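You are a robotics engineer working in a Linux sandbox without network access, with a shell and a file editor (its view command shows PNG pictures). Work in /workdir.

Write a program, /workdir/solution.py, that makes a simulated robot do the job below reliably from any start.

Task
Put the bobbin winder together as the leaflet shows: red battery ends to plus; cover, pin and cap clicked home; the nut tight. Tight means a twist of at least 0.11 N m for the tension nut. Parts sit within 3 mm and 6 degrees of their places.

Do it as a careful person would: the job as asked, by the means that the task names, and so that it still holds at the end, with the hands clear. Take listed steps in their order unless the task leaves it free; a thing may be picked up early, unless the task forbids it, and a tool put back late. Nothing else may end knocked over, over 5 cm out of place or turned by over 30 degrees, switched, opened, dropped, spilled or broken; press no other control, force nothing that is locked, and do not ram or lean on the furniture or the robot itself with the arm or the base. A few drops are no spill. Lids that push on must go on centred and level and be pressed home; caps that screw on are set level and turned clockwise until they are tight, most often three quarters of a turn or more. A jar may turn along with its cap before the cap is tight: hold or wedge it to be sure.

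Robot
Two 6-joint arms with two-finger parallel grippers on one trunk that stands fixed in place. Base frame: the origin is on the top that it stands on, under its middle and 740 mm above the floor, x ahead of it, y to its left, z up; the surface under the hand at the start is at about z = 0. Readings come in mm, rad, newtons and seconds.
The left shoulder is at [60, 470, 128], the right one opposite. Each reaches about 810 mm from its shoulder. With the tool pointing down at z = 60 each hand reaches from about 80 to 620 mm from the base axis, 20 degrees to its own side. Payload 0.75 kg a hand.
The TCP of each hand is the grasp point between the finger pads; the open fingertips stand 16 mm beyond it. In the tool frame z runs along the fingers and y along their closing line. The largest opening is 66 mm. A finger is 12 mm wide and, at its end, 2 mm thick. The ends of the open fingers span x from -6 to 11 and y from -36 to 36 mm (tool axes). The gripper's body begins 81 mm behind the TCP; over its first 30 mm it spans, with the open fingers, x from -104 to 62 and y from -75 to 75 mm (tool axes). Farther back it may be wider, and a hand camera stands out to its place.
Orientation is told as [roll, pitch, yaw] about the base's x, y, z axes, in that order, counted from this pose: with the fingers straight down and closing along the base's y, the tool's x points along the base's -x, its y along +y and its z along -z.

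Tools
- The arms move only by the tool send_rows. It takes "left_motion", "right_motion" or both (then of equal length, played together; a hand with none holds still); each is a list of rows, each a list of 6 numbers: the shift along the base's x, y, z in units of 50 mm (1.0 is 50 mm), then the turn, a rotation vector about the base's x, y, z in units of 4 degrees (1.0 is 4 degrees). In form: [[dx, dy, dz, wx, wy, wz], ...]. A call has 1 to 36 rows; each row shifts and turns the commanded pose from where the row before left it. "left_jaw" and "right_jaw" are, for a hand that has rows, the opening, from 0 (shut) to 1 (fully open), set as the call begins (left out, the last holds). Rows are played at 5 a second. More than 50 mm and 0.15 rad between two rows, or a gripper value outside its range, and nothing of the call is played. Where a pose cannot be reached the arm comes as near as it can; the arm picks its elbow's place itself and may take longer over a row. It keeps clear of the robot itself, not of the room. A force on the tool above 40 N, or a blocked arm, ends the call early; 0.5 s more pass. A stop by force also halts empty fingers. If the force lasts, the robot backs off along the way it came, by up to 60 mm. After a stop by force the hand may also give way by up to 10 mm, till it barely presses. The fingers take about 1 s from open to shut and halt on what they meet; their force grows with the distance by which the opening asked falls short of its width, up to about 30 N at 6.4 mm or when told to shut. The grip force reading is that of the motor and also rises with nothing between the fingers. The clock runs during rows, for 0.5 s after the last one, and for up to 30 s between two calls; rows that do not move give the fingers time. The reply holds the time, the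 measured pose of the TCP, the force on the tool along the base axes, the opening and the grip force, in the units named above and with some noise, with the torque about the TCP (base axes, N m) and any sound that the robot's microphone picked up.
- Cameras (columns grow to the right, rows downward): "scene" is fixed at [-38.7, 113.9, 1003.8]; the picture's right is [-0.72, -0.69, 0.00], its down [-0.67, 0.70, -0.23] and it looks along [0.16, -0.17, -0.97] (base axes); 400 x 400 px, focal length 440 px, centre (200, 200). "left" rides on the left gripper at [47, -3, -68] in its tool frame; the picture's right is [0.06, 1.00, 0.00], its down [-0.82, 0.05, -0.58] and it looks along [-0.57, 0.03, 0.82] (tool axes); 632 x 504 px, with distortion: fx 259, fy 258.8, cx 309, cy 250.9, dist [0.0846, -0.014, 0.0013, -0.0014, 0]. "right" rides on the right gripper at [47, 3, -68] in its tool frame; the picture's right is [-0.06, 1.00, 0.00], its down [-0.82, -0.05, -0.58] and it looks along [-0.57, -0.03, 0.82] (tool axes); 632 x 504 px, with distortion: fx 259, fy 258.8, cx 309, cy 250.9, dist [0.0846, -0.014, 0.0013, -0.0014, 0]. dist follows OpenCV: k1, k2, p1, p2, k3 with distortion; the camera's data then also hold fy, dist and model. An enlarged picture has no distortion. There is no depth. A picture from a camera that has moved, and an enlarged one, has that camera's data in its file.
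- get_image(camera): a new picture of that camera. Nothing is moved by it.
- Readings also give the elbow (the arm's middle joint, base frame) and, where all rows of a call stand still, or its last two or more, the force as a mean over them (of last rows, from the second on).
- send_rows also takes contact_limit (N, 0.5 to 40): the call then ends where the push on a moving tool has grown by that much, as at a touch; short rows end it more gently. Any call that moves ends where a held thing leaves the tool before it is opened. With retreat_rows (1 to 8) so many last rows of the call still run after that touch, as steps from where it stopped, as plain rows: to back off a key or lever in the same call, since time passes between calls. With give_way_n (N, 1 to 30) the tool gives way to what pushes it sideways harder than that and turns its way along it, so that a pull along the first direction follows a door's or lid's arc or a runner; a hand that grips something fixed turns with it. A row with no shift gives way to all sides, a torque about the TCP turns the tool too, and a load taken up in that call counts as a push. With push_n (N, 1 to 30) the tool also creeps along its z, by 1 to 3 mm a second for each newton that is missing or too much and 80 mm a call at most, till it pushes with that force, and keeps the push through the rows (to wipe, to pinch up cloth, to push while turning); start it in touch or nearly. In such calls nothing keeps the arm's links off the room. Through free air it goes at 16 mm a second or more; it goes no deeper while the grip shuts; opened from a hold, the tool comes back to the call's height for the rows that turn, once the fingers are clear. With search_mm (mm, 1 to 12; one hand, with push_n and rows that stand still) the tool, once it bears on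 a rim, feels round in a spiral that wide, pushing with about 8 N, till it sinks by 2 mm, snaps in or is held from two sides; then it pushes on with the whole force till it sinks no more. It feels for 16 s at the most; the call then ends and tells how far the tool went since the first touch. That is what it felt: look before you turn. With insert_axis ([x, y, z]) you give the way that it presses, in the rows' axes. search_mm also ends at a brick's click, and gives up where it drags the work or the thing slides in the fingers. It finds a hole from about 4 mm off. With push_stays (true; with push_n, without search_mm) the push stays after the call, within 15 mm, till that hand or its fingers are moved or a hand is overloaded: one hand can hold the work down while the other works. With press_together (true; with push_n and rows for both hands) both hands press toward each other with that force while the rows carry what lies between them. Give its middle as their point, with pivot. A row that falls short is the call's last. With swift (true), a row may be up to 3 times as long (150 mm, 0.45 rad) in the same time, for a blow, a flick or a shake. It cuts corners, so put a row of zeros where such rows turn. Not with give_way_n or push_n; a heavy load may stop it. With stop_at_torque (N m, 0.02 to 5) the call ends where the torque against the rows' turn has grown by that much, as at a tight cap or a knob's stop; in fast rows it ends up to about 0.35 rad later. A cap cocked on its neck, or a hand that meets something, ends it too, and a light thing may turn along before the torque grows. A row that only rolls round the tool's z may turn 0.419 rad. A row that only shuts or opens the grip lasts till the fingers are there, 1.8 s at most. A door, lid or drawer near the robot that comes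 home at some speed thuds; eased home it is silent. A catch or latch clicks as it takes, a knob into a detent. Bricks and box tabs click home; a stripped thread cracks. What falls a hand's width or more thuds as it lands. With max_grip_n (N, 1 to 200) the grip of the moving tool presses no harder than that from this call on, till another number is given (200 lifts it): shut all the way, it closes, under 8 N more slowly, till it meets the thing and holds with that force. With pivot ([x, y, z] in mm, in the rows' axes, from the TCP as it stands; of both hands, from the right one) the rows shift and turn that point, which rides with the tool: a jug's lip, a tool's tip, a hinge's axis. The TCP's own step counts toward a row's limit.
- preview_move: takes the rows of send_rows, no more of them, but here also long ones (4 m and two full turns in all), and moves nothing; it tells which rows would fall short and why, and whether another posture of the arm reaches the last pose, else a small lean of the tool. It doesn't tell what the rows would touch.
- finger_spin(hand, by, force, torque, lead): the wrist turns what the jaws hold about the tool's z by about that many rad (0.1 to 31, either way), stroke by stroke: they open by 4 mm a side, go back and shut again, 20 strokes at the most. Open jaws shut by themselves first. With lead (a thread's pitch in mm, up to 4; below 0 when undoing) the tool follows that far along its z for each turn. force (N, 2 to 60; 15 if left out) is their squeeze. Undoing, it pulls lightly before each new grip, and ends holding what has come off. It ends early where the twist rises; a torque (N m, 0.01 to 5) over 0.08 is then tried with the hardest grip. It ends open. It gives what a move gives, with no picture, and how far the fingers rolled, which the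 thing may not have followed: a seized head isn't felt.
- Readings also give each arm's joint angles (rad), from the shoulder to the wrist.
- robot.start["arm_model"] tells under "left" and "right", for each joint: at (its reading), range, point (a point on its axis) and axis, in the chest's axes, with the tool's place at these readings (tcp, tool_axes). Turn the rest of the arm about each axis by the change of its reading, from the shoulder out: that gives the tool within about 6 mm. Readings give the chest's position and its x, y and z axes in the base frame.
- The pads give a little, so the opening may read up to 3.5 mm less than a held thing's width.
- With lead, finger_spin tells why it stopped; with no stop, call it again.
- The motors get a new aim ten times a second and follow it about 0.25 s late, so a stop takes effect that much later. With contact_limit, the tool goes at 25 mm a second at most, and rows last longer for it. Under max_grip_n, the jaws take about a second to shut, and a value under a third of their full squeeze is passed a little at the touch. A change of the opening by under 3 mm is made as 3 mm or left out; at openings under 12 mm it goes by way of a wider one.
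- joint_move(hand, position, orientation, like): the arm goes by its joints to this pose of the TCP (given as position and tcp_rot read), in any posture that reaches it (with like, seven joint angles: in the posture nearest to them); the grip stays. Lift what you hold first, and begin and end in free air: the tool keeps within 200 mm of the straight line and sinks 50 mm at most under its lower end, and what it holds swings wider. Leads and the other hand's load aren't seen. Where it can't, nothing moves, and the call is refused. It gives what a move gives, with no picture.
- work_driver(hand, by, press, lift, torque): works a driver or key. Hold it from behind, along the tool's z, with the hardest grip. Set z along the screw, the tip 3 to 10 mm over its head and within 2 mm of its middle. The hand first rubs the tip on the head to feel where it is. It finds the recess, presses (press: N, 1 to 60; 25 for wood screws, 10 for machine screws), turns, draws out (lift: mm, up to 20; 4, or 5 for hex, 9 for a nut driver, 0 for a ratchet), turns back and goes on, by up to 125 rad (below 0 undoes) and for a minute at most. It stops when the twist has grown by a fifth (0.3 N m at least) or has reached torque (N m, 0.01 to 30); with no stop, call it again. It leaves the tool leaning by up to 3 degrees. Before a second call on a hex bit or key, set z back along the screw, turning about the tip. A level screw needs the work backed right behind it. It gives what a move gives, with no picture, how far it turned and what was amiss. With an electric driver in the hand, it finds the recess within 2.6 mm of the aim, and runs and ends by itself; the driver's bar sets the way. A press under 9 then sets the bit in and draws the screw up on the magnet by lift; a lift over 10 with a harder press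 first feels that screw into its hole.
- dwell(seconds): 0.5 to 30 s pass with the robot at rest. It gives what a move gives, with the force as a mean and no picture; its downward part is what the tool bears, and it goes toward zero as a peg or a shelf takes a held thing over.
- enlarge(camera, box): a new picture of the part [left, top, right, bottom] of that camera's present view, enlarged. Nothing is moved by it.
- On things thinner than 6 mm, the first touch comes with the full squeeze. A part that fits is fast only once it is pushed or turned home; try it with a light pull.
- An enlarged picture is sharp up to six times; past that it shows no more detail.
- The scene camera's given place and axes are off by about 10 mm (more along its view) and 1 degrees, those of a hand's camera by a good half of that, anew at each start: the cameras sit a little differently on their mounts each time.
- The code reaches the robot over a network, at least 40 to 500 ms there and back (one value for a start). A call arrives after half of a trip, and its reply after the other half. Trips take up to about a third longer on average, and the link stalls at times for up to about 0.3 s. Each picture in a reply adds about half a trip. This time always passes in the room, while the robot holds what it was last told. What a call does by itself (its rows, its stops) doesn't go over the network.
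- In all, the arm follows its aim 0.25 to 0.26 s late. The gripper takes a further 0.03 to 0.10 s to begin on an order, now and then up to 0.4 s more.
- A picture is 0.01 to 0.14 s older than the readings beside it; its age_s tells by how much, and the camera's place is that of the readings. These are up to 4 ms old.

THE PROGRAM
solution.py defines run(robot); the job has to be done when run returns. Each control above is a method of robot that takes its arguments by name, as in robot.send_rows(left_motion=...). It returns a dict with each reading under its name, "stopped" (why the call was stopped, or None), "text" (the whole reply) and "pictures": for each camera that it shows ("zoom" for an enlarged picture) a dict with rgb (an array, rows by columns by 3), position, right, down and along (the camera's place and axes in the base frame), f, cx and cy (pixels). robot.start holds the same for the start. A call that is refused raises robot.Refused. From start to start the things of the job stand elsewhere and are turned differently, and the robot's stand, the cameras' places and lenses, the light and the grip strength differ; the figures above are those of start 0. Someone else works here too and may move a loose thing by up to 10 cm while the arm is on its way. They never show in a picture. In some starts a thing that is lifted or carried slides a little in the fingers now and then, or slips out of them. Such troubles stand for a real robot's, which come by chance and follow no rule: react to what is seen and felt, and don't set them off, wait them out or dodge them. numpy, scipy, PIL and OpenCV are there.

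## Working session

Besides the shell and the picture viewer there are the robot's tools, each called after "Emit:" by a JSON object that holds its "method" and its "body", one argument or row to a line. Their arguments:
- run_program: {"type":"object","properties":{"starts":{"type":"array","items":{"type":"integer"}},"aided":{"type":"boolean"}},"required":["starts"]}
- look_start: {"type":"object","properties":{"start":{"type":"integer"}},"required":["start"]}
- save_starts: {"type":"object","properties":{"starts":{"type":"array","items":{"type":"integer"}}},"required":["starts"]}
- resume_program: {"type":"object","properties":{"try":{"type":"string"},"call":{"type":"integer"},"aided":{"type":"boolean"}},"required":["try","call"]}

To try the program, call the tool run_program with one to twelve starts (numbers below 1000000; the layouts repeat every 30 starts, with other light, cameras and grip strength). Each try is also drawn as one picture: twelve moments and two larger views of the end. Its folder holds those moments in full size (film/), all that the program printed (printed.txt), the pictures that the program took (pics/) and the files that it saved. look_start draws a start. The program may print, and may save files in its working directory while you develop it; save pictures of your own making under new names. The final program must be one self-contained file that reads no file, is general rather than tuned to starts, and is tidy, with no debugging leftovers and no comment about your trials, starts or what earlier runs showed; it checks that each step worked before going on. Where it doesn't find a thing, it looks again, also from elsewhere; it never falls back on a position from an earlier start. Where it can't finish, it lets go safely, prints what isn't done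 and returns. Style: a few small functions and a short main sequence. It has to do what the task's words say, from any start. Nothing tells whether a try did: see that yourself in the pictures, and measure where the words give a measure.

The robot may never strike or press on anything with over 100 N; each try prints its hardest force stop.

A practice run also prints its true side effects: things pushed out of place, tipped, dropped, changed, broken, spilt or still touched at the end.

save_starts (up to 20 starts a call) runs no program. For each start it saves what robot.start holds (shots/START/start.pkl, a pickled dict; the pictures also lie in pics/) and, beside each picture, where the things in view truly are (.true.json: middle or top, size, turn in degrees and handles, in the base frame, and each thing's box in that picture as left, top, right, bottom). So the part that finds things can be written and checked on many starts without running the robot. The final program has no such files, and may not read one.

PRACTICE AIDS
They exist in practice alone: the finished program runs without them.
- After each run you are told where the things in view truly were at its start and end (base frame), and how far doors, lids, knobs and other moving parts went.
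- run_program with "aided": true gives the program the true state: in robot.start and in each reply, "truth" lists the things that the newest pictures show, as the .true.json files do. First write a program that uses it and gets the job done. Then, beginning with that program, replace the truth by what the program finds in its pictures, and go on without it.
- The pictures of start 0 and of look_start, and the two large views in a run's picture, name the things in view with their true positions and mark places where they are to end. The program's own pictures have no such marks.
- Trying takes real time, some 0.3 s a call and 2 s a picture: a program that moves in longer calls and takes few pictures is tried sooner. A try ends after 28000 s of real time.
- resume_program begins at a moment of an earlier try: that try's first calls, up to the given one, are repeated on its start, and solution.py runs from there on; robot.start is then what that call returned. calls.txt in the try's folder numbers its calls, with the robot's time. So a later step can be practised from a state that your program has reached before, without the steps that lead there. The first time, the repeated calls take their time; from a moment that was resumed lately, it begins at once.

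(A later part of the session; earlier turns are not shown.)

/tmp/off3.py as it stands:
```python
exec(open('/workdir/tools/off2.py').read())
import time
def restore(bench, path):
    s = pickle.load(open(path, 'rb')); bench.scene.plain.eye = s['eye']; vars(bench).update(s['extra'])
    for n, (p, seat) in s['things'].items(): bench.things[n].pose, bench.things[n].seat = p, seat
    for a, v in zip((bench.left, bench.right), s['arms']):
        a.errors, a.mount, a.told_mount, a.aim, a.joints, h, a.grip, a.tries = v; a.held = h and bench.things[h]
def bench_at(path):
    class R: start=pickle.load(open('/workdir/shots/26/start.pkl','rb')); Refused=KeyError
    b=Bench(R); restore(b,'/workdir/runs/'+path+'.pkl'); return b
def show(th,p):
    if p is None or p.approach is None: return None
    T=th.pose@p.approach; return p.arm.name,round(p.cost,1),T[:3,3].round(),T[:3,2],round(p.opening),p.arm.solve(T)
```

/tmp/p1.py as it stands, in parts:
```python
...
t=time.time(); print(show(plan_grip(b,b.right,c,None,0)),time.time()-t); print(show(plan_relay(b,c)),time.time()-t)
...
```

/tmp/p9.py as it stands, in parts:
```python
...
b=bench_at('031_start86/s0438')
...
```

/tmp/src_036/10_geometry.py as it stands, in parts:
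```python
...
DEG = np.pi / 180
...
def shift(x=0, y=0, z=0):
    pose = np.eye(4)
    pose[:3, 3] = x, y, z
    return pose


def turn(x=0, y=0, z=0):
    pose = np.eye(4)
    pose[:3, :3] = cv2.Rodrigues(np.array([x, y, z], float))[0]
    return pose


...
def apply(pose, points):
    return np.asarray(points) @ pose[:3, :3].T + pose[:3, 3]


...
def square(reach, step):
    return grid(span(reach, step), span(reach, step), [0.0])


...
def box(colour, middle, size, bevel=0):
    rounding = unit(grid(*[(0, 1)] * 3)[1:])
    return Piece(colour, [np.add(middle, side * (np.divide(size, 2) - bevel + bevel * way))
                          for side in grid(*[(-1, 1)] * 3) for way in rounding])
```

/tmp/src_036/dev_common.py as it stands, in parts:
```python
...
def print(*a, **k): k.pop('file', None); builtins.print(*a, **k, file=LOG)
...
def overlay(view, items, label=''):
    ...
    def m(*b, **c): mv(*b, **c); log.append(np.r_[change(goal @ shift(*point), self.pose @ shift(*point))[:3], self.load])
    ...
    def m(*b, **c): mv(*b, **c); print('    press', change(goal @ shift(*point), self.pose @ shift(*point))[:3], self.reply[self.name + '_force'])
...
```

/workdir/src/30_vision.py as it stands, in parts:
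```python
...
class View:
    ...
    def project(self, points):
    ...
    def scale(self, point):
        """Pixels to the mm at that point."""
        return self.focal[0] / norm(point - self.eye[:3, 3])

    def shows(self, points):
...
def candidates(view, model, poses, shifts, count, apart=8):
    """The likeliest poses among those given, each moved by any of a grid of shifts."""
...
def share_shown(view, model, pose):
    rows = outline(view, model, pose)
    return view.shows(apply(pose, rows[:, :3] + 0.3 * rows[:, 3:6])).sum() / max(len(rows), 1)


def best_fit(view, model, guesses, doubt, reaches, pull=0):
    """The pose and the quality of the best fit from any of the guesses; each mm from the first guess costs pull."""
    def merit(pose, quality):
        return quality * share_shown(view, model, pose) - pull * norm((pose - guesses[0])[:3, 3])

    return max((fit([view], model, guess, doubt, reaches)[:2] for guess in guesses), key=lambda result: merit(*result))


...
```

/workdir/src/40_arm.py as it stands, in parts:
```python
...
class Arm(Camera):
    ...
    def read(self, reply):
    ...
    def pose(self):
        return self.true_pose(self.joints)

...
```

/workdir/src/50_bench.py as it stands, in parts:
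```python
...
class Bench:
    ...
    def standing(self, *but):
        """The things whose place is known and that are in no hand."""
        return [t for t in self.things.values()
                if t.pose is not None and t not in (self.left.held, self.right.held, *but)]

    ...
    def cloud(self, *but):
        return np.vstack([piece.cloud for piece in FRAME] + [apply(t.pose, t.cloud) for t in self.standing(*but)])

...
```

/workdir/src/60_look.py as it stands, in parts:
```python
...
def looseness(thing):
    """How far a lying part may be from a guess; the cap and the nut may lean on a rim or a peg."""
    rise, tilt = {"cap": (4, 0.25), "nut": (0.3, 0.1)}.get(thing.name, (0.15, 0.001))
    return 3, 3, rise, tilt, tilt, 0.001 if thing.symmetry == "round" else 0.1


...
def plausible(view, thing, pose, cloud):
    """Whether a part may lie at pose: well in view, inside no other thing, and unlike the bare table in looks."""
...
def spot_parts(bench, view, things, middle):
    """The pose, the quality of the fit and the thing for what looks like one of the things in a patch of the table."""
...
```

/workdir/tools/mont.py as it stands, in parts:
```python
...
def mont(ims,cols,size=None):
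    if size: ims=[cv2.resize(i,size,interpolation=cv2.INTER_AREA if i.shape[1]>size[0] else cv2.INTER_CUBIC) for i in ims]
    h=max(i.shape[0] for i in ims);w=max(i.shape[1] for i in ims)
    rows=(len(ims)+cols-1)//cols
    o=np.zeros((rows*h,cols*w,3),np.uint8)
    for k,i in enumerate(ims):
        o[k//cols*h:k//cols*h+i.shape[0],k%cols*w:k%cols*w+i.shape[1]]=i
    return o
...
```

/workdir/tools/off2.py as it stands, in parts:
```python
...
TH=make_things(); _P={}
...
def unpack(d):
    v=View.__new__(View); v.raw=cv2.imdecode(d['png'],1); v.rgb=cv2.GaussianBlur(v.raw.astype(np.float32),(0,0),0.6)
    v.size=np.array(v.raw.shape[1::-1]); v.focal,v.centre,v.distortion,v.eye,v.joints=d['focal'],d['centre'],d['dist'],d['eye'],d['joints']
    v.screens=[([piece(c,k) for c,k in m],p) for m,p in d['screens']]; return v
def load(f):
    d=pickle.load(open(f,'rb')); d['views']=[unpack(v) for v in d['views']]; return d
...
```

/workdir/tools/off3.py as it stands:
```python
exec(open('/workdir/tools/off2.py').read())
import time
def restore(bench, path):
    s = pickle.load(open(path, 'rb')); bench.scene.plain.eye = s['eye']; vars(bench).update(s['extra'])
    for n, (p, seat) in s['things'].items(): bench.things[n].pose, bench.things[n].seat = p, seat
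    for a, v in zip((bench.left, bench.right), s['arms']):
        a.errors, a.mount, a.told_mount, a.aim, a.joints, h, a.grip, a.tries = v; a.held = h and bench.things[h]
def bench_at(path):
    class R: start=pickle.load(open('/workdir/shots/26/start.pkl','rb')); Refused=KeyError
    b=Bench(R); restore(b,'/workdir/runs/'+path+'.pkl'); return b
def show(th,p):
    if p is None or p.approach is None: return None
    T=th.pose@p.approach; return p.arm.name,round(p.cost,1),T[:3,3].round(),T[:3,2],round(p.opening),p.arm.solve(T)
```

Emit:
{"method": "run_program", "body": {
  "starts": [98,62,66,91,79,85,54,84]
}}

```text
start 98: the program ran to its end; ended at 311 s after 163 calls; force stops 0; side effects: none; picture: runs/037_start98/film.png
truly, at the start (base frame, mm): bobbin winder body middle [190.0, 206.0, 42.0], turned 74.0 degrees; battery middle [159.0, -50.0, 15.0], turned 162.0 degrees; battery middle [104.0, -50.0, 15.0], turned 162.0 degrees; spool rest middle [284.0, -105.0, 19.0], turned -90.0 degrees; piecing thread spool middle [424.0, -248.0, 28.0], turned -14.0 degrees; tension disc middle [219.0, -40.0, 18.0], turned -90.0 degrees; tension disc middle [219.0, -90.0, 18.0], turned -90.0 degrees; tension spring middle [175.0, -119.0, 15.0], turned 23.0 degrees; large bobbin middle [219.0, -240.0, 20.0], turned -90.0 degrees; battery cover middle [129.0, -190.0, 18.0], turned -90.0 degrees; spool pin middle [284.0, -240.0, 57.0], turned -90.0 degrees; spool cap middle [270.0, -13.0, 18.0], turned 109.0 degrees; tension nut middle [192.0, -194.0, 16.0], turned 137.0 degrees; grey parts tray middle [194.0, -140.0, 13.0], turned -90.0 degrees; bobbin winder leaflet middle [482.0, 49.0, 133.0], turned -92.0 degrees
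truly, at the end (base frame, mm): bobbin winder body middle [190.0, 206.0, 42.0], turned 74.0 degrees; battery middle [159.0, -50.0, 15.0], turned 162.0 degrees; battery middle [104.0, -50.0, 15.0], turned 162.0 degrees; spool rest middle [284.0, -105.0, 19.0], turned -90.0 degrees; piecing thread spool middle [424.0, -248.0, 28.0], turned -14.0 degrees; tension disc middle [219.0, -40.0, 18.0], turned -90.0 degrees; tension disc middle [219.0, -90.0, 18.0], turned -90.0 degrees; tension spring middle [175.0, -119.0, 15.0], turned 23.0 degrees; large bobbin middle [219.0, -240.0, 20.0], turned -90.0 degrees; battery cover middle [129.0, -190.0, 18.0], turned -90.0 degrees; spool pin middle [284.0, -240.0, 57.0], turned -90.0 degrees; spool cap middle [270.0, -13.0, 18.0], turned 109.0 degrees; tension nut middle [192.0, -194.0, 16.0], turned 137.0 degrees; grey parts tray middle [194.0, -140.0, 13.0], turned -90.0 degrees; bobbin winder leaflet middle [482.0, 49.0, 133.0], turned -92.0 degrees

start 62: the program ran to its end; ended at 278 s after 165 calls; force stops 0; side effects: none; picture: runs/037_start62/film.png
truly, at the start (base frame, mm): bobbin winder body middle [256.0, 173.0, 42.0], turned -70.0 degrees; battery middle [228.0, -56.0, 15.0], turned 126.0 degrees; battery middle [174.0, -61.0, 15.0], turned 126.0 degrees; spool rest middle [358.0, -99.0, 19.0], turned -85.0 degrees; piecing thread spool middle [543.0, -291.0, 28.0], turned 107.0 degrees; tension disc middle [287.0, -40.0, 18.0], turned -85.0 degrees; tension disc middle [292.0, -90.0, 18.0], turned -85.0 degrees; tension spring middle [311.0, -193.0, 15.0], turned -75.0 degrees; large bobbin middle [306.0, -239.0, 20.0], turned -85.0 degrees; battery cover middle [213.0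, -221.0, 18.0], turned 96.0 degrees; spool pin middle [371.0, -233.0, 57.0], turned -85.0 degrees; spool cap middle [119.0, -151.0, 8.0], turned -49.0 degrees; tension nut middle [252.0, -170.0, 16.0], turned -90.0 degrees; grey parts tray middle [272.0, -142.0, 13.0], turned -85.0 degrees; bobbin winder leaflet middle [557.0, -1.0, 133.0], turned -84.0 degrees
truly, at the end (base frame, mm): bobbin winder body middle [256.0, 173.0, 42.0], turned -70.0 degrees; battery middle [228.0, -56.0, 15.0], turned 126.0 degrees; battery middle [174.0, -61.0, 15.0], turned 126.0 degrees; spool rest middle [358.0, -99.0, 19.0], turned -85.0 degrees; piecing thread spool middle [543.0, -291.0, 28.0], turned 107.0 degrees; tension disc middle [287.0, -40.0, 18.0], turned -85.0 degrees; tension disc middle [292.0, -90.0, 18.0], turned -85.0 degrees; tension spring middle [311.0, -193.0, 15.0], turned -75.0 degrees; large bobbin middle [306.0, -239.0, 20.0], turned -85.0 degrees; battery cover middle [213.0, -221.0, 18.0], turned 96.0 degrees; spool pin middle [371.0, -233.0, 57.0], turned -85.0 degrees; spool cap middle [119.0, -151.0, 8.0], turned -49.0 degrees; tension nut middle [252.0, -170.0, 16.0], turned -90.0 degrees; grey parts tray middle [272.0, -142.0, 13.0], turned -85.0 degrees

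start 66: the program ran to its end; ended at 269 s after 163 calls; force stops 0; side effects: none; picture: runs/037_start66/film.png
truly, at the start (base frame, mm): bobbin winder body middle [227.0, 104.0, 42.0], turned -93.0 degrees; battery middle [247.0, -112.0, 15.0], turned 122.0 degrees; battery middle [192.0, -115.0, 15.0], turned 122.0 degrees; spool rest middle [374.0, -162.0, 19.0], turned -88.0 degrees; piecing thread spool middle [377.0, -16.0, 28.0], turned 121.0 degrees; tension disc middle [306.0, -100.0, 18.0], turned -88.0 degrees; tension disc middle [308.0, -150.0, 18.0], turned -88.0 degrees; tension spring middle [276.0, -239.0, 15.0], turned 2.0 degrees; large bobbin middle [314.0, -300.0, 20.0], turned -88.0 degrees; battery cover middle [209.0, -271.0, 18.0], turned -111.0 degrees; spool pin middle [379.0, -297.0, 57.0], turned -88.0 degrees; spool cap middle [464.0, -326.0, 8.0], turned -8.0 degrees; tension nut middle [312.0, -250.0, 16.0], turned -88.0 degrees; bobbin winder leaflet middle [544.0, -34.0, 133.0], turned -92.0 degrees; grey parts tray middle [285.0, -201.0, 13.0], turned -88.0 degrees
truly, at the end (base frame, mm): bobbin winder body middle [227.0, 104.0, 42.0], turned -93.0 degrees; battery middle [247.0, -112.0, 15.0], turned 122.0 degrees; battery middle [192.0, -115.0, 15.0], turned 122.0 degrees; spool rest middle [374.0, -162.0, 19.0], turned -88.0 degrees; piecing thread spool middle [377.0, -16.0, 28.0], turned 121.0 degrees; tension disc middle [306.0, -100.0, 18.0], turned -88.0 degrees; tension disc middle [308.0, -150.0, 18.0], turned -88.0 degrees; tension spring middle [276.0, -239.0, 15.0], turned 2.0 degrees; large bobbin middle [314.0, -300.0, 20.0], turned -88.0 degrees; battery cover middle [209.0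, -271.0, 18.0], turned -111.0 degrees; spool pin middle [379.0, -297.0, 57.0], turned -88.0 degrees; spool cap middle [464.0, -326.0, 8.0], turned -8.0 degrees; tension nut middle [312.0, -250.0, 16.0], turned -88.0 degrees; grey parts tray middle [285.0, -201.0, 13.0], turned -88.0 degrees; bobbin winder leaflet middle [544.0, -34.0, 133.0], turned -92.0 degrees

start 91: the program ran to its end; ended at 218 s after 145 calls; force stops 0; side effects: none; picture: runs/037_start91/film.png
truly, at the start (base frame, mm): bobbin winder body middle [270.0, 117.0, 42.0], turned -158.0 degrees; battery middle [209.0, -150.0, 15.0], turned 148.0 degrees; battery middle [154.0, -150.0, 15.0], turned 148.0 degrees; spool rest middle [334.0, -205.0, 19.0], turned -90.0 degrees; piecing thread spool middle [8.0, -218.0, 28.0], turned -25.0 degrees; tension disc middle [269.0, -140.0, 18.0], turned -90.0 degrees; tension disc middle [269.0, -190.0, 18.0], turned -90.0 degrees; large bobbin middle [269.0, -340.0, 20.0], turned -90.0 degrees; battery cover middle [180.0, -257.0, 18.0], turned 72.0 degrees; spool pin middle [334.0, -340.0, 57.0], turned -90.0 degrees; spool cap middle [146.0, -50.0, 8.0], turned 91.0 degrees; tension nut middle [269.0, -290.0, 16.0], turned -90.0 degrees; grey parts tray middle [244.0, -240.0, 13.0], turned -90.0 degrees; bobbin winder leaflet middle [528.0, -61.0, 133.0], turned -92.0 degrees
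truly, at the end (base frame, mm): bobbin winder body middle [270.0, 117.0, 42.0], turned -158.0 degrees; battery middle [209.0, -150.0, 15.0], turned 148.0 degrees; battery middle [154.0, -150.0, 15.0], turned 148.0 degrees; spool rest middle [334.0, -205.0, 19.0], turned -90.0 degrees; piecing thread spool middle [8.0, -218.0, 28.0], turned -25.0 degrees; tension disc middle [269.0, -140.0, 18.0], turned -90.0 degrees; tension disc middle [269.0, -190.0, 18.0], turned -90.0 degrees; tension spring middle [249.0, -234.0, 15.0], turned 111.0 degrees; large bobbin middle [269.0, -340.0, 20.0], turned -90.0 degrees; battery cover middle [180.0, -257.0, 18.0], turned 72.0 degrees; spool pin middle [334.0, -340.0, 57.0], turned -90.0 degrees; spool cap middle [146.0, -50.0, 8.0], turned 91.0 degrees; tension nut middle [269.0, -290.0, 16.0], turned -90.0 degrees; grey parts tray middle [244.0, -240.0, 13.0], turned -90.0 degrees; bobbin winder leaflet middle [528.0, -61.0, 133.0], turned -92.0 degrees

start 79: the program ran to its end; ended at 254 s after 162 calls; force stops 0; side effects: none; picture: runs/037_start79/film.png
truly, at the start (base frame, mm): bobbin winder body middle [192.0, 147.0, 42.0], turned -84.0 degrees; battery middle [155.0, -55.0, 15.0], turned 141.0 degrees; battery middle [100.0, -56.0, 15.0], turned 141.0 degrees; spool rest middle [281.0, -109.0, 19.0], turned -89.0 degrees; piecing thread spool middle [328.0, 139.0, 28.0], turned -23.0 degrees; tension disc middle [215.0, -45.0, 18.0], turned -89.0 degrees; tension disc middle [215.0, -94.0, 18.0], turned -89.0 degrees; large bobbin middle [217.0, -244.0, 20.0], turned -89.0 degrees; battery cover middle [127.0, -196.0, 18.0], turned -89.0 degrees; spool pin middle [282.0, -244.0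, 57.0], turned -89.0 degrees; spool cap middle [333.0, -191.0, 15.0], turned 120.0 degrees; tension nut middle [217.0, -194.0, 16.0], turned -89.0 degrees; bobbin winder leaflet middle [473.0, 56.0, 133.0], turned -90.0 degrees; grey parts tray middle [191.0, -145.0, 13.0], turned -89.0 degrees
truly, at the end (base frame, mm): bobbin winder body middle [192.0, 147.0, 42.0], turned -84.0 degrees; battery middle [155.0, -55.0, 15.0], turned 141.0 degrees; battery middle [100.0, -56.0, 15.0], turned 141.0 degrees; spool rest middle [281.0, -109.0, 19.0], turned -89.0 degrees; piecing thread spool middle [328.0, 139.0, 28.0], turned -23.0 degrees; tension disc middle [215.0, -45.0, 18.0], turned -89.0 degrees; tension disc middle [215.0, -94.0, 18.0], turned -89.0 degrees; tension spring middle [158.0, -105.0, 15.0], turned -129.0 degrees; large bobbin middle [217.0, -244.0, 20.0], turned -89.0 degrees; battery cover middle [127.0, -196.0, 18.0], turned -89.0 degrees; spool pin middle [282.0, -244.0, 57.0], turned -89.0 degrees; spool cap middle [333.0, -191.0, 15.0], turned 120.0 degrees; tension nut middle [217.0, -194.0, 16.0], turned -89.0 degrees; grey parts tray middle [191.0, -145.0, 13.0], turned -89.0 degrees; bobbin winder leaflet middle [473.0, 56.0, 133.0], turned -90.0 degrees

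start 85: the program ran to its end; ended at 241 s after 158 calls; force stops 0; side effects: none; picture: runs/037_start85/film.png
truly, at the start (base frame, mm): bobbin winder body middle [189.0, 139.0, 42.0], turned -114.0 degrees; battery middle [159.0, -100.0, 15.0], turned 148.0 degrees; battery middle [104.0, -100.0, 15.0], turned 148.0 degrees; spool rest middle [284.0, -155.0, 19.0], turned -90.0 degrees; piecing thread spool middle [292.0, -244.0, 36.0], turned -79.0 degrees; tension disc middle [219.0, -90.0, 18.0], turned -90.0 degrees; tension disc middle [219.0, -140.0, 18.0], turned -90.0 degrees; large bobbin middle [219.0, -290.0, 20.0], turned -90.0 degrees; battery cover middle [129.0, -240.0, 18.0], turned -90.0 degrees; spool pin middle [284.0, -290.0, 57.0], turned -90.0 degrees; spool cap middle [368.0, -334.0, 8.0], turned -112.0 degrees; tension nut middle [204.0, -185.0, 16.0], turned 126.0 degrees; grey parts tray middle [194.0, -190.0, 13.0], turned -90.0 degrees; bobbin winder leaflet middle [473.0, -49.0, 133.0], turned -90.0 degrees
truly, at the end (base frame, mm): bobbin winder body middle [189.0, 139.0, 42.0], turned -114.0 degrees; battery middle [159.0, -100.0, 15.0], turned 148.0 degrees; battery middle [104.0, -100.0, 15.0], turned 148.0 degrees; spool rest middle [284.0, -155.0, 19.0], turned -90.0 degrees; piecing thread spool middle [292.0, -244.0, 36.0], turned -79.0 degrees; tension disc middle [219.0, -90.0, 18.0], turned -90.0 degrees; tension disc middle [219.0, -140.0, 18.0], turned -90.0 degrees; large bobbin middle [219.0, -290.0, 20.0], turned -90.0 degrees; battery cover middle [129.0, -240.0, 18.0], turned -90.0 degrees; spool pin middle [284.0, -290.0, 57.0], turned -90.0 degrees; spool cap middle [368.0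, -334.0, 8.0], turned -112.0 degrees; tension nut middle [204.0, -185.0, 16.0], turned 126.0 degrees; grey parts tray middle [194.0, -190.0, 13.0], turned -90.0 degrees; bobbin winder leaflet middle [473.0, -49.0, 133.0], turned -90.0 degrees

start 54: the program ran to its end; ended at 221 s after 141 calls; force stops 0; side effects: none; picture: runs/037_start54/film.png
truly, at the start (base frame, mm): bobbin winder body middle [165.0, 171.0, 42.0], turned -176.0 degrees; battery middle [209.0, -50.0, 15.0], turned 158.0 degrees; battery middle [154.0, -50.0, 15.0], turned 158.0 degrees; spool rest middle [334.0, -105.0, 19.0], turned -90.0 degrees; piecing thread spool middle [92.0, -138.0, 28.0], turned -109.0 degrees; tension disc middle [269.0, -40.0, 18.0], turned -90.0 degrees; tension disc middle [269.0, -90.0, 18.0], turned -90.0 degrees; tension spring middle [243.0, -142.0, 15.0], turned 23.0 degrees; large bobbin middle [269.0, -240.0, 20.0], turned -90.0 degrees; battery cover middle [179.0, -190.0, 18.0], turned -90.0 degrees; spool pin middle [334.0, -240.0, 57.0], turned -90.0 degrees; spool cap middle [334.0, -40.0, 23.0], turned -90.0 degrees; tension nut middle [247.0, -186.0, 16.0], turned -177.0 degrees; bobbin winder leaflet middle [530.0, 15.0, 133.0], turned -91.0 degrees; grey parts tray middle [244.0, -140.0, 13.0], turned -90.0 degrees
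truly, at the end (base frame, mm): bobbin winder body middle [165.0, 171.0, 42.0], turned -176.0 degrees; battery middle [209.0, -50.0, 15.0], turned 158.0 degrees; battery middle [154.0, -50.0, 15.0], turned 158.0 degrees; spool rest middle [334.0, -105.0, 19.0], turned -90.0 degrees; piecing thread spool middle [92.0, -138.0, 28.0], turned -109.0 degrees; tension disc middle [269.0, -40.0, 18.0], turned -90.0 degrees; tension disc middle [269.0, -90.0, 18.0], turned -90.0 degrees; tension spring middle [243.0, -142.0, 15.0], turned 23.0 degrees; large bobbin middle [269.0, -240.0, 20.0], turned -90.0 degrees; battery cover middle [179.0, -190.0, 18.0], turned -90.0 degrees; spool pin middle [334.0, -240.0, 57.0], turned -90.0 degrees; spool cap middle [334.0, -40.0, 23.0], turned -90.0 degrees; tension nut middle [247.0, -186.0, 16.0], turned -177.0 degrees; grey parts tray middle [244.0, -140.0, 13.0], turned -90.0 degrees; bobbin winder leaflet middle [530.0, 15.0, 133.0], turned -91.0 degrees

start 84: the program ran to its end; ended at 188 s after 141 calls; force stops 0; side effects: none; picture: runs/037_start84/film.png
truly, at the start (base frame, mm): bobbin winder body middle [165.0, 171.0, 42.0], turned -176.0 degrees; battery middle [209.0, -50.0, 15.0], turned 158.0 degrees; battery middle [154.0, -50.0, 15.0], turned 158.0 degrees; spool rest middle [334.0, -105.0, 19.0], turned -90.0 degrees; piecing thread spool middle [92.0, -138.0, 28.0], turned -109.0 degrees; tension disc middle [269.0, -40.0, 18.0], turned -90.0 degrees; tension disc middle [269.0, -90.0, 18.0], turned -90.0 degrees; tension spring middle [243.0, -142.0, 15.0], turned 23.0 degrees; large bobbin middle [269.0, -240.0, 20.0], turned -90.0 degrees; battery cover middle [179.0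, -190.0, 18.0], turned -90.0 degrees; spool pin middle [334.0, -240.0, 57.0], turned -90.0 degrees; spool cap middle [334.0, -40.0, 23.0], turned -90.0 degrees; tension nut middle [247.0, -186.0, 16.0], turned -177.0 degrees; bobbin winder leaflet middle [530.0, 15.0, 133.0], turned -91.0 degrees; grey parts tray middle [244.0, -140.0, 13.0], turned -90.0 degrees
truly, at the end (base frame, mm): bobbin winder body middle [165.0, 171.0, 42.0], turned -176.0 degrees; battery middle [209.0, -50.0, 15.0], turned 158.0 degrees; battery middle [154.0, -50.0, 15.0], turned 158.0 degrees; spool rest middle [334.0, -105.0, 19.0], turned -90.0 degrees; piecing thread spool middle [92.0, -138.0, 28.0], turned -109.0 degrees; tension disc middle [269.0, -40.0, 18.0], turned -90.0 degrees; tension disc middle [269.0, -90.0, 18.0], turned -90.0 degrees; tension spring middle [243.0, -142.0, 15.0], turned 23.0 degrees; large bobbin middle [269.0, -240.0, 20.0], turned -90.0 degrees; battery cover middle [179.0, -190.0, 18.0], turned -90.0 degrees; spool pin middle [334.0, -240.0, 57.0], turned -90.0 degrees; spool cap middle [334.0, -40.0, 23.0], turned -90.0 degrees; tension nut middle [247.0, -186.0, 16.0], turned -177.0 degrees; grey parts tray middle [244.0, -140.0, 13.0], turned -90.0 degrees; bobbin winder leaflet middle [530.0, 15.0, 133.0], turned -91.0 degrees
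```

```bash
cd /workdir; for n in 98 62 66 91 79 85 54 84; do echo == $n; grep "search_large\|SETBACK" runs/037_start$n/log.txt | cut -c1-160; done
cat > /tmp/p21.py <<'EOF'
exec(open('/workdir/tools/off3.py').read())
import json,re
cv2.setNumThreads(1)
def truth(n):
    T=[]
    for f in glob.glob(f'/workdir/shots/{n%30}/pics/*.true.json'):
        j=json.load(open(f)); T+=(j if isinstance(j,list) else j.get('things',j.get('truth')))
    return T
KEY={'body':'winder body','tray':'tray','leaflet':'leaflet','cover':'cover','spool':'thread','cap':'cap','spring':'spring','nut':'nut','rest':'rest','pin':'pin','bobbin':'large bobbin','first disc':'disc','second disc':'disc','first battery':'battery','second battery':'battery'}
def err(T,name,p):
    th=TH[name]; c=[t['centre'] for t in T if KEY[name] in t['name'] and not ('battery' in name and 'cover' in t['name'])]
    return min((norm(apply(p,(0,0,th.height/2))[:2]-x[:2]) for x in c),default=np.nan)
for n in map(int,sys.argv[1:]):
    run=f'037_start{n}'; T=truth(n); b=bench_at(sorted(glob.glob(f'/workdir/runs/{run}/s0*.pkl'))[0][14:-4]); known={k:t.pose for k,t in b.things.items()}
    L=[l.split() for l in open(f'/workdir/runs/{run}/log.txt') if l.startswith('lookout')]; ids=[int(l[2]) for l in L]+[len(glob.glob(f'/workdir/runs/{run}/t*.pkl'))+1]
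    for k,l in enumerate(L):
        d=pickle.load(open(f'/workdir/runs/{run}/t{ids[k]:03d}.pkl','rb')); v=unpack(d['view']); v.screens=v.screens[:2]; o=[]
        for name in ('body','tray','leaflet'):
            thing=b.things[name]; st=share_shown(v,thing.model,known[name])
            rough = [box("grey", (0, 0, 6), (280, 260, 12))] if thing is b.tray else thing.model[:4]
            yaws = range(0, 360, 6) if thing is b.body else range(-130, -49, 4)
            guesses = candidates(v, rough, [shift(330) @ turn(z=a * DEG) for a in yaws], square(330, 8), 8)
            if guesses := [guess for guess in guesses if v.shows(apply(guess, thing.cloud[::20])).mean() > 0.4]:
                reaches = np.maximum(np.array([15, 9, 5, 2]) * v.scale(guesses[0][:3, 3]), (6, 4, 3, 2))
                p,q=best_fit(v, thing.model, guesses, (20, 20, 5, 0.02, 0.02, 0.1), reaches)
                o.append(f'{name[0]}[{st:.1f}] q{q:.2f} s{share_shown(v,thing.model,p):.1f} e{err(T,name,p):.0f}' if q>.48 else f'{name[0]}[{st:.1f}] -')
            else: o.append(f'{name[0]}[{st:.1f}] -')
        sm=[]
        for j in range(ids[k]+1,ids[k+1]):
            d=pickle.load(open(f'/workdir/runs/{run}/t{j:03d}.pkl','rb')); w=unpack(d['view']); mid=d['around'].mean(0)*(1,1,0)
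            for name in ('first battery','cover','spool','cap','spring','nut'):
                P=known[name]
                if P is None or np.abs(P[:2,3]-mid[:2]).max()>90: continue
                th=b.things[name]; th.pose=None
                w2=unpack(d['view']); w2.screens=w2.screens[:2]+[(t.model,t.pose) for t in b.standing()]
                if share_shown(w2,th.model,P)>.75:
                    fo=[(q,err(T,name,p)) for p,q,t in spot_parts(b,w2,[th],mid)]; good=max((f for f in fo if f[1]<25),default=(0,0)); bad=max((f[0] for f in fo if f[1]>=25),default=0)
                    sm.append(f'{name[-5:]} {good[0]:.2f}/e{good[1]:.0f}'+(f'/bad{bad:.2f}' if bad>.45 else ''))
                th.pose=P
        print(n,l[1][0],k%4,' | '.join(o),'||',' '.join(sm),flush=True)
EOF
(OMP_NUM_THREADS=1 python /tmp/p21.py 98 62 66 91 > /tmp/a.txt & OMP_NUM_THREADS=1 python /tmp/p21.py 79 85 54 84 > /tmp/b.txt; wait); cat /tmp/a.txt /tmp/b.txt
```

```text
== 98
search_large scene [('body', [217.0, 180.0, 0.0]), ('tray', [241.0, -193.0, 0.0]), ('leaflet', None)] t=15 cpu=8 call=11
search_large right [('leaflet', None)] t=29 cpu=10 call=14
search_large right [('leaflet', [493.0, 22.0, 0.0])] t=36 cpu=11 call=17
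search_large scene [('body', [188.0, 210.0, 0.0]), ('leaflet', None)] t=141 cpu=24 call=61
search_large right [('leaflet', None)] t=154 cpu=26 call=64
search_large right [('leaflet', [491.0, 46.0, 0.0])] t=161 cpu=27 call=67
== 62
search_large scene [('body', None), ('tray', [255.0, -106.0, 0.0]), ('leaflet', [544.0, 25.0, 0.0])] t=14 cpu=8 call=11
search_large right [('body', None)] t=27 cpu=12 call=14
search_large right [('body', [245.0, 173.0, 0.0])] t=36 cpu=15 call=17
search_large scene [('body', [267.0, 163.0, 0.0]), ('leaflet', [570.0, -13.0, 0.0])] t=138 cpu=28 call=61
== 66
search_large scene [('body', [217.0, 104.0, 0.0]), ('tray', [263.0, -184.0, 0.0]), ('leaflet', None)] t=12 cpu=8 call=11
search_large right [('leaflet', [559.0, -56.0, 0.0])] t=25 cpu=10 call=14
search_large scene [('body', [231.0, 100.0, 0.0]), ('leaflet', None)] t=117 cpu=23 call=58
search_large right [('leaflet', [548.0, -37.0, 0.0])] t=129 cpu=25 call=61
== 91
search_large scene [('body', [259.0, 114.0, 0.0]), ('tray', [236.0, -246.0, 0.0]), ('leaflet', [518.0, -65.0, 0.0])] t=10 cpu=8 call=11
search_large scene [('body', [267.0, 120.0, 0.0]), ('leaflet', [529.0, -55.0, 0.0])] t=102 cpu=21 call=53
== 79
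search_large scene [('body', [208.0, 150.0, 0.0]), ('tray', [207.0, -143.0, 0.0]), ('leaflet', None)] t=13 cpu=8 call=11
search_large right [('leaflet', None)] t=25 cpu=10 call=14
search_large right [('leaflet', [454.0, 62.0, 0.0])] t=32 cpu=11 call=17
search_large scene [('body', [185.0, 149.0, 0.0]), ('leaflet', None)] t=123 cpu=24 call=61
search_large right [('leaflet', None)] t=134 cpu=25 call=64
search_large right [('leaflet', [466.0, 59.0, 0.0])] t=141 cpu=27 call=67
== 85
search_large scene [('body', None), ('tray', [202.0, -177.0, 0.0]), ('leaflet', [480.0, -35.0, 0.0])] t=10 cpu=8 call=11
search_large right [('body', None)] t=22 cpu=12 call=14
search_large right [('body', None)] t=30 cpu=15 call=17
search_large right [('body', [164.0, 148.0, 0.0])] t=39 cpu=19 call=20
search_large scene [('body', [191.0, 139.0, 0.0]), ('leaflet', [476.0, -48.0, 0.0])] t=130 cpu=32 call=64
== 54
search_large scene [('body', [163.0, 185.0, 0.0]), ('tray', [238.0, -123.0, 0.0]), ('leaflet', [532.0, 21.0, 0.0])] t=12 cpu=8 call=11
search_large scene [('body', [170.0, 172.0, 0.0]), ('leaflet', [539.0, 6.0, 0.0])] t=109 cpu=21 call=53
== 84
search_large scene [('body', [165.0, 184.0, 0.0]), ('tray', [245.0, -127.0, 0.0]), ('leaflet', [536.0, 25.0, 0.0])] t=12 cpu=9 call=11
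search_large scene [('body', [169.0, 171.0, 0.0]), ('leaflet', [539.0, 7.0, 0.0])] t=99 cpu=21 call=53
98 r 0 b[0.0] - | t[0.6] q0.88 s0.6 e7 | l[0.5] - || cover 0.89/e7 pring 0.00/e0 nut 1.00/e7 cap 0.57/e7 spool 0.74/e9
98 r 1 b[0.2] - | t[0.2] - | l[0.8] q0.94 s0.8 e14 || spool 0.77/e9
98 r 2 b[0.9] q0.74 s0.9 e7 | t[0.7] q0.81 s0.7 e7 | l[0.7] q0.98 s0.7 e10 || cover 0.89/e7/bad0.77 pring 0.00/e0 cap 0.78/e11 spool 0.79/e8
98 r 3 b[0.1] - | t[0.8] q0.90 s0.8 e8 | l[0.0] - || cover 0.97/e8 pring 0.00/e0 nut 0.97/e8 ttery 0.96/e8 cap 0.71/e9
98 l 0 b[0.9] q0.93 s0.9 e6 | t[0.2] - | l[0.6] q0.99 s0.6 e11 || cap 0.75/e7
98 l 1 b[0.0] - | t[0.4] - | l[0.8] q0.93 s0.8 e9 || 
98 l 2 b[0.9] q0.94 s0.9 e7 | t[0.8] q0.85 s0.8 e7 | l[0.6] q1.00 s0.6 e10 || cover 0.86/e7 pring 0.00/e0 nut 0.67/e7 ttery 0.78/e7 cap 0.87/e9 spool 0.53/e7
98 l 3 b[0.8] q0.93 s0.8 e6 | t[0.5] - | l[0.0] - || ttery 0.97/e6
62 r 0 b[0.2] - | t[0.9] q0.76 s0.9 e5 | l[0.5] - || cover 0.00/e0 nut 0.87/e5 ttery 0.93/e5 cap 0.95/e5 spool 0.56/e6
62 r 1 b[0.9] q0.90 s0.9 e5 | t[0.3] q0.79 s0.3 e6 | l[0.8] q0.90 s0.8 e9 || pring 0.00/e0 spool 0.67/e11
62 r 2 b[1.0] q0.86 s1.0 e3 | t[0.9] q0.70 s0.9 e3 | l[0.4] q0.65 s0.4 e32 || cover 0.00/e0 nut 0.92/e4 ttery 0.95/e3 cap 0.00/e0 pring 0.00/e0/bad0.54 spool 0.71/e6
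62 r 3 b[0.0] - | t[0.7] q0.79 s0.7 e5 | l[0.0] - || cover 0.00/e0 nut 0.87/e6 ttery 0.97/e5 cap 0.97/e8
62 l 0 b[1.0] q0.80 s1.0 e6 | t[0.3] - | l[0.4] - || pring 0.00/e0/bad0.49
62 l 1 b[0.5] - | t[0.5] q0.95 s0.5 e6 | l[0.7] q0.96 s0.8 e9 || nut 0.85/e7 pring 0.00/e0/bad0.56
62 l 2 b[1.0] q0.93 s1.0 e6 | t[1.0] q0.86 s1.0 e6 | l[0.4] q0.98 s0.4 e15 || cover 0.00/e0 nut 0.71/e7 ttery 0.89/e7 cap 0.44/e15 pring 0.00/e0
62 l 3 b[0.9] q0.92 s0.9 e6 | t[0.4] - | l[0.0] - || ttery 1.00/e7 pring 0.00/e0
66 r 0 b[0.3] - | t[0.9] q0.93 s1.0 e1 | l[0.5] q0.98 s0.5 e7 || cover 0.98/e1 pring 0.57/e2 ttery 0.97/e1 cap 1.00/e0 nut 0.90/e2 spool 0.86/e3
66 r 1 b[0.7] q0.95 s0.7 e3 | t[0.3] q0.91 s0.3 e1 | l[0.8] q0.85 s0.8 e5 || cap 1.00/e8 spool 0.83/e3
66 r 2 b[1.0] q0.86 s1.0 e2 | t[0.9] q0.89 s0.9 e1 | l[0.6] q0.99 s0.5 e3 || cover 0.95/e0 pring 0.97/e0 ttery 0.96/e0/bad0.47 cap 1.00/e2 nut 0.89/e0 spool 0.75/e2
66 r 3 b[0.4] q0.88 s0.4 e2 | t[0.7] q0.86 s0.7 e2 | l[0.0] - || pring 0.77/e2 ttery 0.94/e1 nut 0.82/e2
66 l 0 b[0.9] q0.93 s0.9 e2 | t[0.2] - | l[0.4] - || spool 0.88/e2
66 l 1 b[0.3] - | t[0.5] q0.83 s0.5 e2 | l[0.8] q1.00 s0.8 e7 || pring 0.74/e17 ttery 0.94/e2 cap 0.85/e13 nut 0.81/e3 spool 0.70/e3
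66 l 2 b[0.9] q0.96 s0.9 e2 | t[1.0] q0.77 s1.0 e3 | l[0.4] q1.00 s0.4 e5 || cover 0.83/e6 pring 0.58/e6 ttery 0.90/e5/bad0.53 cap 0.91/e7 nut 0.62/e7 spool 0.71/e4
66 l 3 b[1.0] q0.93 s1.0 e3 | t[0.3] - | l[0.0] - || 
91 r 0 b[0.1] - | t[0.9] q0.83 s0.9 e5 | l[0.6] q0.97 s0.6 e7 || cover 0.90/e6 pring 0.00/e0 nut 0.94/e6 ttery 1.00/e4
91 r 1 b[0.7] q0.92 s0.7 e3 | t[0.2] - | l[0.9] q0.83 s0.8 e4 || 
91 r 2 b[1.0] q0.81 s1.0 e6 | t[0.8] q0.79 s0.8 e3 | l[0.6] q1.00 s0.6 e6 || cover 1.00/e4 pring 0.00/e0 nut 0.86/e4 ttery 0.96/e2
91 r 3 b[0.4] - | t[0.9] q0.79 s0.9 e5 | l[0.0] - || cover 0.70/e6 pring 0.00/e0 nut 0.90/e6 ttery 0.97/e3 cap 1.00/e5
91 l 0 b[1.0] q0.80 s1.0 e7 | t[0.1] - | l[0.5] q0.61 s0.4 e251 || 
91 l 1 b[0.3] q0.49 s0.3 e74 | t[0.5] q0.84 s0.5 e13 | l[0.8] q0.95 s0.8 e15 || pring 0.00/e0 nut 0.83/e16 ttery 0.00/e0
91 l 2 b[1.0] q0.82 s1.0 e9 | t[1.0] q0.80 s1.0 e17 | l[0.4] q1.00 s0.4 e16 || cover 0.76/e18 pring 0.00/e0 nut 0.62/e20/bad0.54 ttery 0.00/e0 cap 0.90/e13
91 l 3 b[0.9] q0.88 s0.9 e7 | t[0.3] - | l[0.0] q0.90 s0.3 e269 || cap 1.00/e13
79 r 0 b[0.0] - | t[0.6] q0.73 s0.6 e4 | l[0.4] - || cover 0.98/e4 nut 0.93/e4 pring 0.70/e6
79 r 1 b[0.5] - | t[0.2] - | l[0.8] q0.97 s0.8 e3 || spool 0.73/e7
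79 r 2 b[0.8] q0.78 s0.8 e8 | t[0.8] q0.64 s0.8 e5 | l[0.7] q1.00 s0.7 e8 || cover 0.93/e5 nut 0.95/e5 cap 0.78/e4 spool 0.69/e9
79 r 3 b[0.5] q0.88 s0.5 e7 | t[0.9] q0.79 s0.9 e4 | l[0.0] - || cover 0.90/e4 nut 0.98/e4 ttery 0.94/e5 pring 0.77/e6/bad0.63 cap 1.00/e3
79 l 0 b[0.9] q0.94 s0.9 e3 | t[0.2] - | l[0.6] q0.97 s0.6 e7 || spool 0.89/e3
79 l 1 b[0.0] - | t[0.4] - | l[0.8] q0.92 s0.8 e4 || nut 0.74/e5 spool 0.87/e3
79 l 2 b[0.8] q0.95 s0.8 e1 | t[0.7] q0.71 s0.7 e4 | l[0.6] q1.00 s0.7 e4 || cover 0.87/e4 nut 0.70/e5 ttery 0.00/e0/bad0.62 pring 0.00/e0 cap 0.85/e4 spool 0.71/e2
79 l 3 b[1.0] q0.93 s1.0 e3 | t[0.5] q0.84 s0.5 e1 | l[0.1] - || ttery 0.00/e0 pring 0.00/e0 spool 0.85/e3
85 r 0 b[0.0] - | t[0.7] q0.87 s0.7 e4 | l[0.6] q0.96 s0.6 e8 || cover 0.83/e5 pring 0.00/e0 nut 0.79/e4 ttery 0.96/e4 cap 0.97/e6 spool 0.77/e6
85 r 1 b[0.3] - | t[0.2] - | l[0.8] q0.91 s0.8 e5 || 
85 r 2 b[0.9] q0.77 s0.9 e6 | t[0.8] q0.88 s0.8 e3 | l[0.7] q0.98 s0.7 e5 || cover 0.92/e4 pring 0.00/e0 nut 0.82/e3 cap 0.86/e2 spool 0.86/e4
85 r 3 b[0.7] q0.81 s0.7 e1 | t[0.9] q0.91 s0.9 e5 | l[0.1] - || cover 0.99/e5 pring 0.00/e0 nut 0.90/e5 ttery 0.92/e4 cap 1.00/e6 spool 0.89/e6
85 l 0 b[0.7] q0.93 s0.7 e3 | t[0.1] - | l[0.5] - || 
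85 l 1 b[0.0] - | t[0.4] q0.70 s0.4 e7 | l[0.8] q0.94 s0.8 e11 || cap 0.95/e9 spool 0.62/e9
85 l 2 b[0.8] q0.97 s0.8 e3 | t[0.9] q0.76 s0.9 e7 | l[0.6] q1.00 s0.6 e7 || cover 0.80/e10 pring 0.00/e0 nut 0.68/e10/bad0.58 ttery 0.76/e8 cap 0.92/e11 spool 0.64/e8
85 l 3 b[1.0] q0.92 s1.0 e4 | t[0.4] - | l[0.0] - || ttery 1.00/e6
54 r 0 b[0.0] - | t[0.8] q0.86 s0.8 e2 | l[0.5] - || cover 0.95/e1 pring 0.63/e1 nut 0.82/e2 ttery 0.94/e1 cap 0.00/e0
54 r 1 b[0.2] - | t[0.3] - | l[0.8] q0.93 s0.8 e9 || cap 0.00/e0
54 r 2 b[0.5] q0.65 s0.5 e5 | t[0.8] q0.78 s0.8 e2 | l[0.5] q0.50 s0.9 e206 || cover 0.95/e1 pring 0.00/e0 nut 0.79/e1 ttery 0.95/e2/bad0.47 cap 0.00/e0
54 r 3 b[0.6] - | t[0.8] q0.90 s0.8 e2 | l[0.0] - || cover 0.99/e1 pring 0.68/e2 nut 0.93/e2 ttery 0.97/e2
54 l 0 b[0.7] q0.89 s0.7 e1 | t[0.3] - | l[0.5] q0.57 s0.5 e38 || cap 0.54/e6
54 l 1 b[0.0] - | t[0.4] q0.98 s0.4 e3 | l[0.8] q0.91 s0.8 e1 || pring 0.00/e0/bad0.45 nut 0.67/e5/bad0.49 cap 0.14/e19
54 l 2 b[0.6] q0.90 s0.5 e3 | t[1.0] q0.83 s0.9 e7 | l[0.5] q0.95 s0.5 e18 || cover 0.98/e8 pring 0.00/e0 nut 0.67/e8 ttery 0.00/e0 cap 0.88/e11
54 l 3 b[1.0] q0.93 s1.0 e1 | t[0.4] - | l[0.0] - || ttery 0.00/e0
84 r 0 b[0.0] - | t[0.8] q0.73 s0.8 e2 | l[0.5] - || cover 1.00/e2 nut 0.93/e2 ttery 0.94/e2 pring 0.85/e2 cap 0.25/e16
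84 r 1 b[0.2] - | t[0.3] - | l[0.7] q0.93 s0.7 e8 || cap 0.43/e5
84 r 2 b[0.4] q0.76 s0.4 e3 | t[0.8] q0.71 s0.8 e1 | l[0.5] q1.00 s0.5 e5 || nut 0.94/e1 ttery 0.95/e2 pring 0.93/e2 cap 0.00/e0
84 r 3 b[0.6] - | t[0.8] q0.75 s0.8 e2 | l[0.0] - || cover 0.93/e2 nut 1.00/e2 ttery 0.99/e2 pring 0.86/e2/bad0.61
84 l 0 b[0.8] q0.94 s0.8 e2 | t[0.3] - | l[0.5] - || cap 0.00/e0
84 l 1 b[0.0] - | t[0.4] q0.98 s0.4 e1 | l[0.8] q0.94 s0.8 e3 || nut 0.85/e1 pring 0.00/e0 cap 0.00/e0
84 l 2 b[0.5] q0.94 s0.5 e2 | t[0.9] q0.85 s0.9 e3 | l[0.4] q1.00 s0.4 e11 || cover 0.99/e5 nut 0.70/e4 ttery 0.00/e0 pring 0.00/e0 cap 0.63/e4
84 l 3 b[1.0] q0.96 s1.0 e1 | t[0.4] - | l[0.0] - || ttery 1.00/e1
```

```bash
cd /workdir; cat > /tmp/p22.py <<'EOF'
exec(open('/workdir/tools/off3.py').read())
cv2.setNumThreads(1); ims=[]
for n,name,pos,yaw in ((98,'spring',(175,-119),0),(62,'spring',(311,-193),0),(91,'spring',(249,-234),0),(79,'spring',(158,-105),0),(54,'spring',(243,-142),0),(62,'cover',(213,-221),96),(54,'cap',(334,-40),0)):
    run=f'037_start{n}'; b=bench_at(sorted(glob.glob(f'/workdir/runs/{run}/s0*.pkl'))[0][14:-4]); th=b.things[name]
    print(n,name,'scene search gave',None if th.pose is None else th.pose[:3,3]); th.pose=None; P=shift(*pos,15 if name=='cap' else 8)@turn(z=yaw*DEG)
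    L=[l.split() for l in open(f'/workdir/runs/{run}/log.txt') if l.startswith('lookout')]; ids=[int(l[2]) for l in L]+[len(glob.glob(f'/workdir/runs/{run}/t*.pkl'))+1]
    for k,l in enumerate(L):
        for j in range(ids[k]+1,ids[k+1]):
            d=pickle.load(open(f'/workdir/runs/{run}/t{j:03d}.pkl','rb')); mid=d['around'].mean(0)*(1,1,0)
            if np.abs(P[:2,3]-mid[:2]).max()>90: continue
            v=unpack(d['view']); v.screens=v.screens[:2]+[(t.model,t.pose) for t in b.standing()]
            if share_shown(v,th.model,P)<.75: continue
            p,q=best_fit(v,th.model,[P,*candidates(v,th.model,[P],square(14,1),4)],looseness(th),(5,3,2))
            fo=[(round(float(qq),2),round(norm((pp-P)[:2,3]))) for pp,qq,t in spot_parts(b,v,[th],mid)]
            print('  ',l[1][0],k%4,'q',round(q,2),'e',round(norm((p-P)[:2,3])),'scale',round(v.scale(p[:3,3]),1),'plaus',plausible(v,th,p,b.cloud()),fo)
            im=overlay(v,[(th.model,p,(255,0,255))]); u=v.project(p[:3,3]).astype(int); r=70 if name!='cover' else 160
            im=cv2.copyMakeBorder(im,r,r,r,r,0)[u[1]:u[1]+2*r,u[0]:u[0]+2*r]; im=cv2.resize(im,(220,220)); cv2.putText(im,f'{n} {l[1][0]}{k%4}',(5,18),0,.55,(0,255,255),1); ims.append(im)
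cv2.imwrite('/tmp/m.png',mont(ims,8))
EOF
python /tmp/p22.py
```

```text
98 spring scene search gave [ 192.52 -216.7     8.01]
   r 0 q 0.9 e 7 scale 0.9 plaus True [(0.9, 7)]
   r 3 q 0.6 e 11 scale 1.0 plaus True [(0.65, 11)]
   l 2 q 0.67 e 7 scale 1.9 plaus True [(0.67, 7)]
   l 3 q 0.67 e 7 scale 0.8 plaus True [(0.53, 104), (0.73, 6)]
62 spring scene search gave [301.85 149.85  36.  ]
   r 0 q 0.62 e 1 scale 1.8 plaus True [(0.7, 5), (0.7, 5)]
   r 2 q 0.86 e 3 scale 1.5 plaus True [(0.86, 3), (0.86, 3)]
   r 3 q 0.7 e 4 scale 0.9 plaus True [(0.7, 4)]
   l 1 q 0.56 e 4 scale 1.3 plaus False []
   l 2 q 0.74 e 6 scale 2.1 plaus False [(0.39, 32)]
91 spring scene search gave [ 253.03 -233.58    8.  ]
   r 0 q 0.77 e 5 scale 1.1 plaus True [(0.77, 5)]
   r 2 q 0.91 e 3 scale 1.4 plaus True [(0.91, 3), (0.48, 81)]
   r 3 q 0.83 e 5 scale 1.4 plaus True [(0.83, 5), (0.42, 121)]
   l 1 q 0.71 e 14 scale 0.8 plaus True []
   l 2 q 0.49 e 17 scale 2.0 plaus False [(0.52, 91), (0.36, 47), (0.57, 51)]
79 spring scene search gave [ 152.87 -104.97    8.  ]
   r 0 q 0.7 e 6 scale 0.9 plaus True [(0.7, 6)]
   r 3 q 0.77 e 6 scale 1.0 plaus True [(0.77, 6), (0.63, 50)]
   l 2 q 0.49 e 6 scale 1.9 plaus False []
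   l 3 q 0.78 e 1 scale 0.8 plaus False []
54 spring scene search gave [ 286.14 -257.09    7.99]
   r 0 q 0.9 e 1 scale 0.9 plaus True [(0.9, 1)]
   r 2 q 0.8 e 1 scale 2.1 plaus True [(0.8, 1)]
   r 3 q 0.65 e 2 scale 1.1 plaus True [(0.66, 2)]
   l 1 q 0.51 e 4 scale 0.9 plaus False []
   l 2 q 0.62 e 7 scale 1.8 plaus False [(0.38, 84)]
62 cover scene search gave [ 217.93 -223.78    7.92]
   r 0 q 1.0 e 5 scale 1.1 plaus False []
   r 2 q 0.65 e 3 scale 1.3 plaus False []
   r 3 q 0.99 e 6 scale 1.4 plaus False []
   l 2 q 0.95 e 7 scale 2.1 plaus False []
54 cap scene search gave [336.76 -41.06  16.05]
   r 0 q 0.46 e 2 scale 1.3 plaus False []
   r 1 q 0.62 e 3 scale 1.3 plaus False []
   r 2 q 0.6 e 3 scale 2.0 plaus False []
   l 0 q 0.59 e 3 scale 0.9 plaus False [(0.54, 3), (0.17, 19), (0.19, 17)]
   l 1 q 0.71 e 1 scale 1.4 plaus False [(0.14, 18)]
   l 2 q 0.81 e 6 scale 2.1 plaus False [(0.88, 11), (0.73, 6), (0.8, 6)]
```

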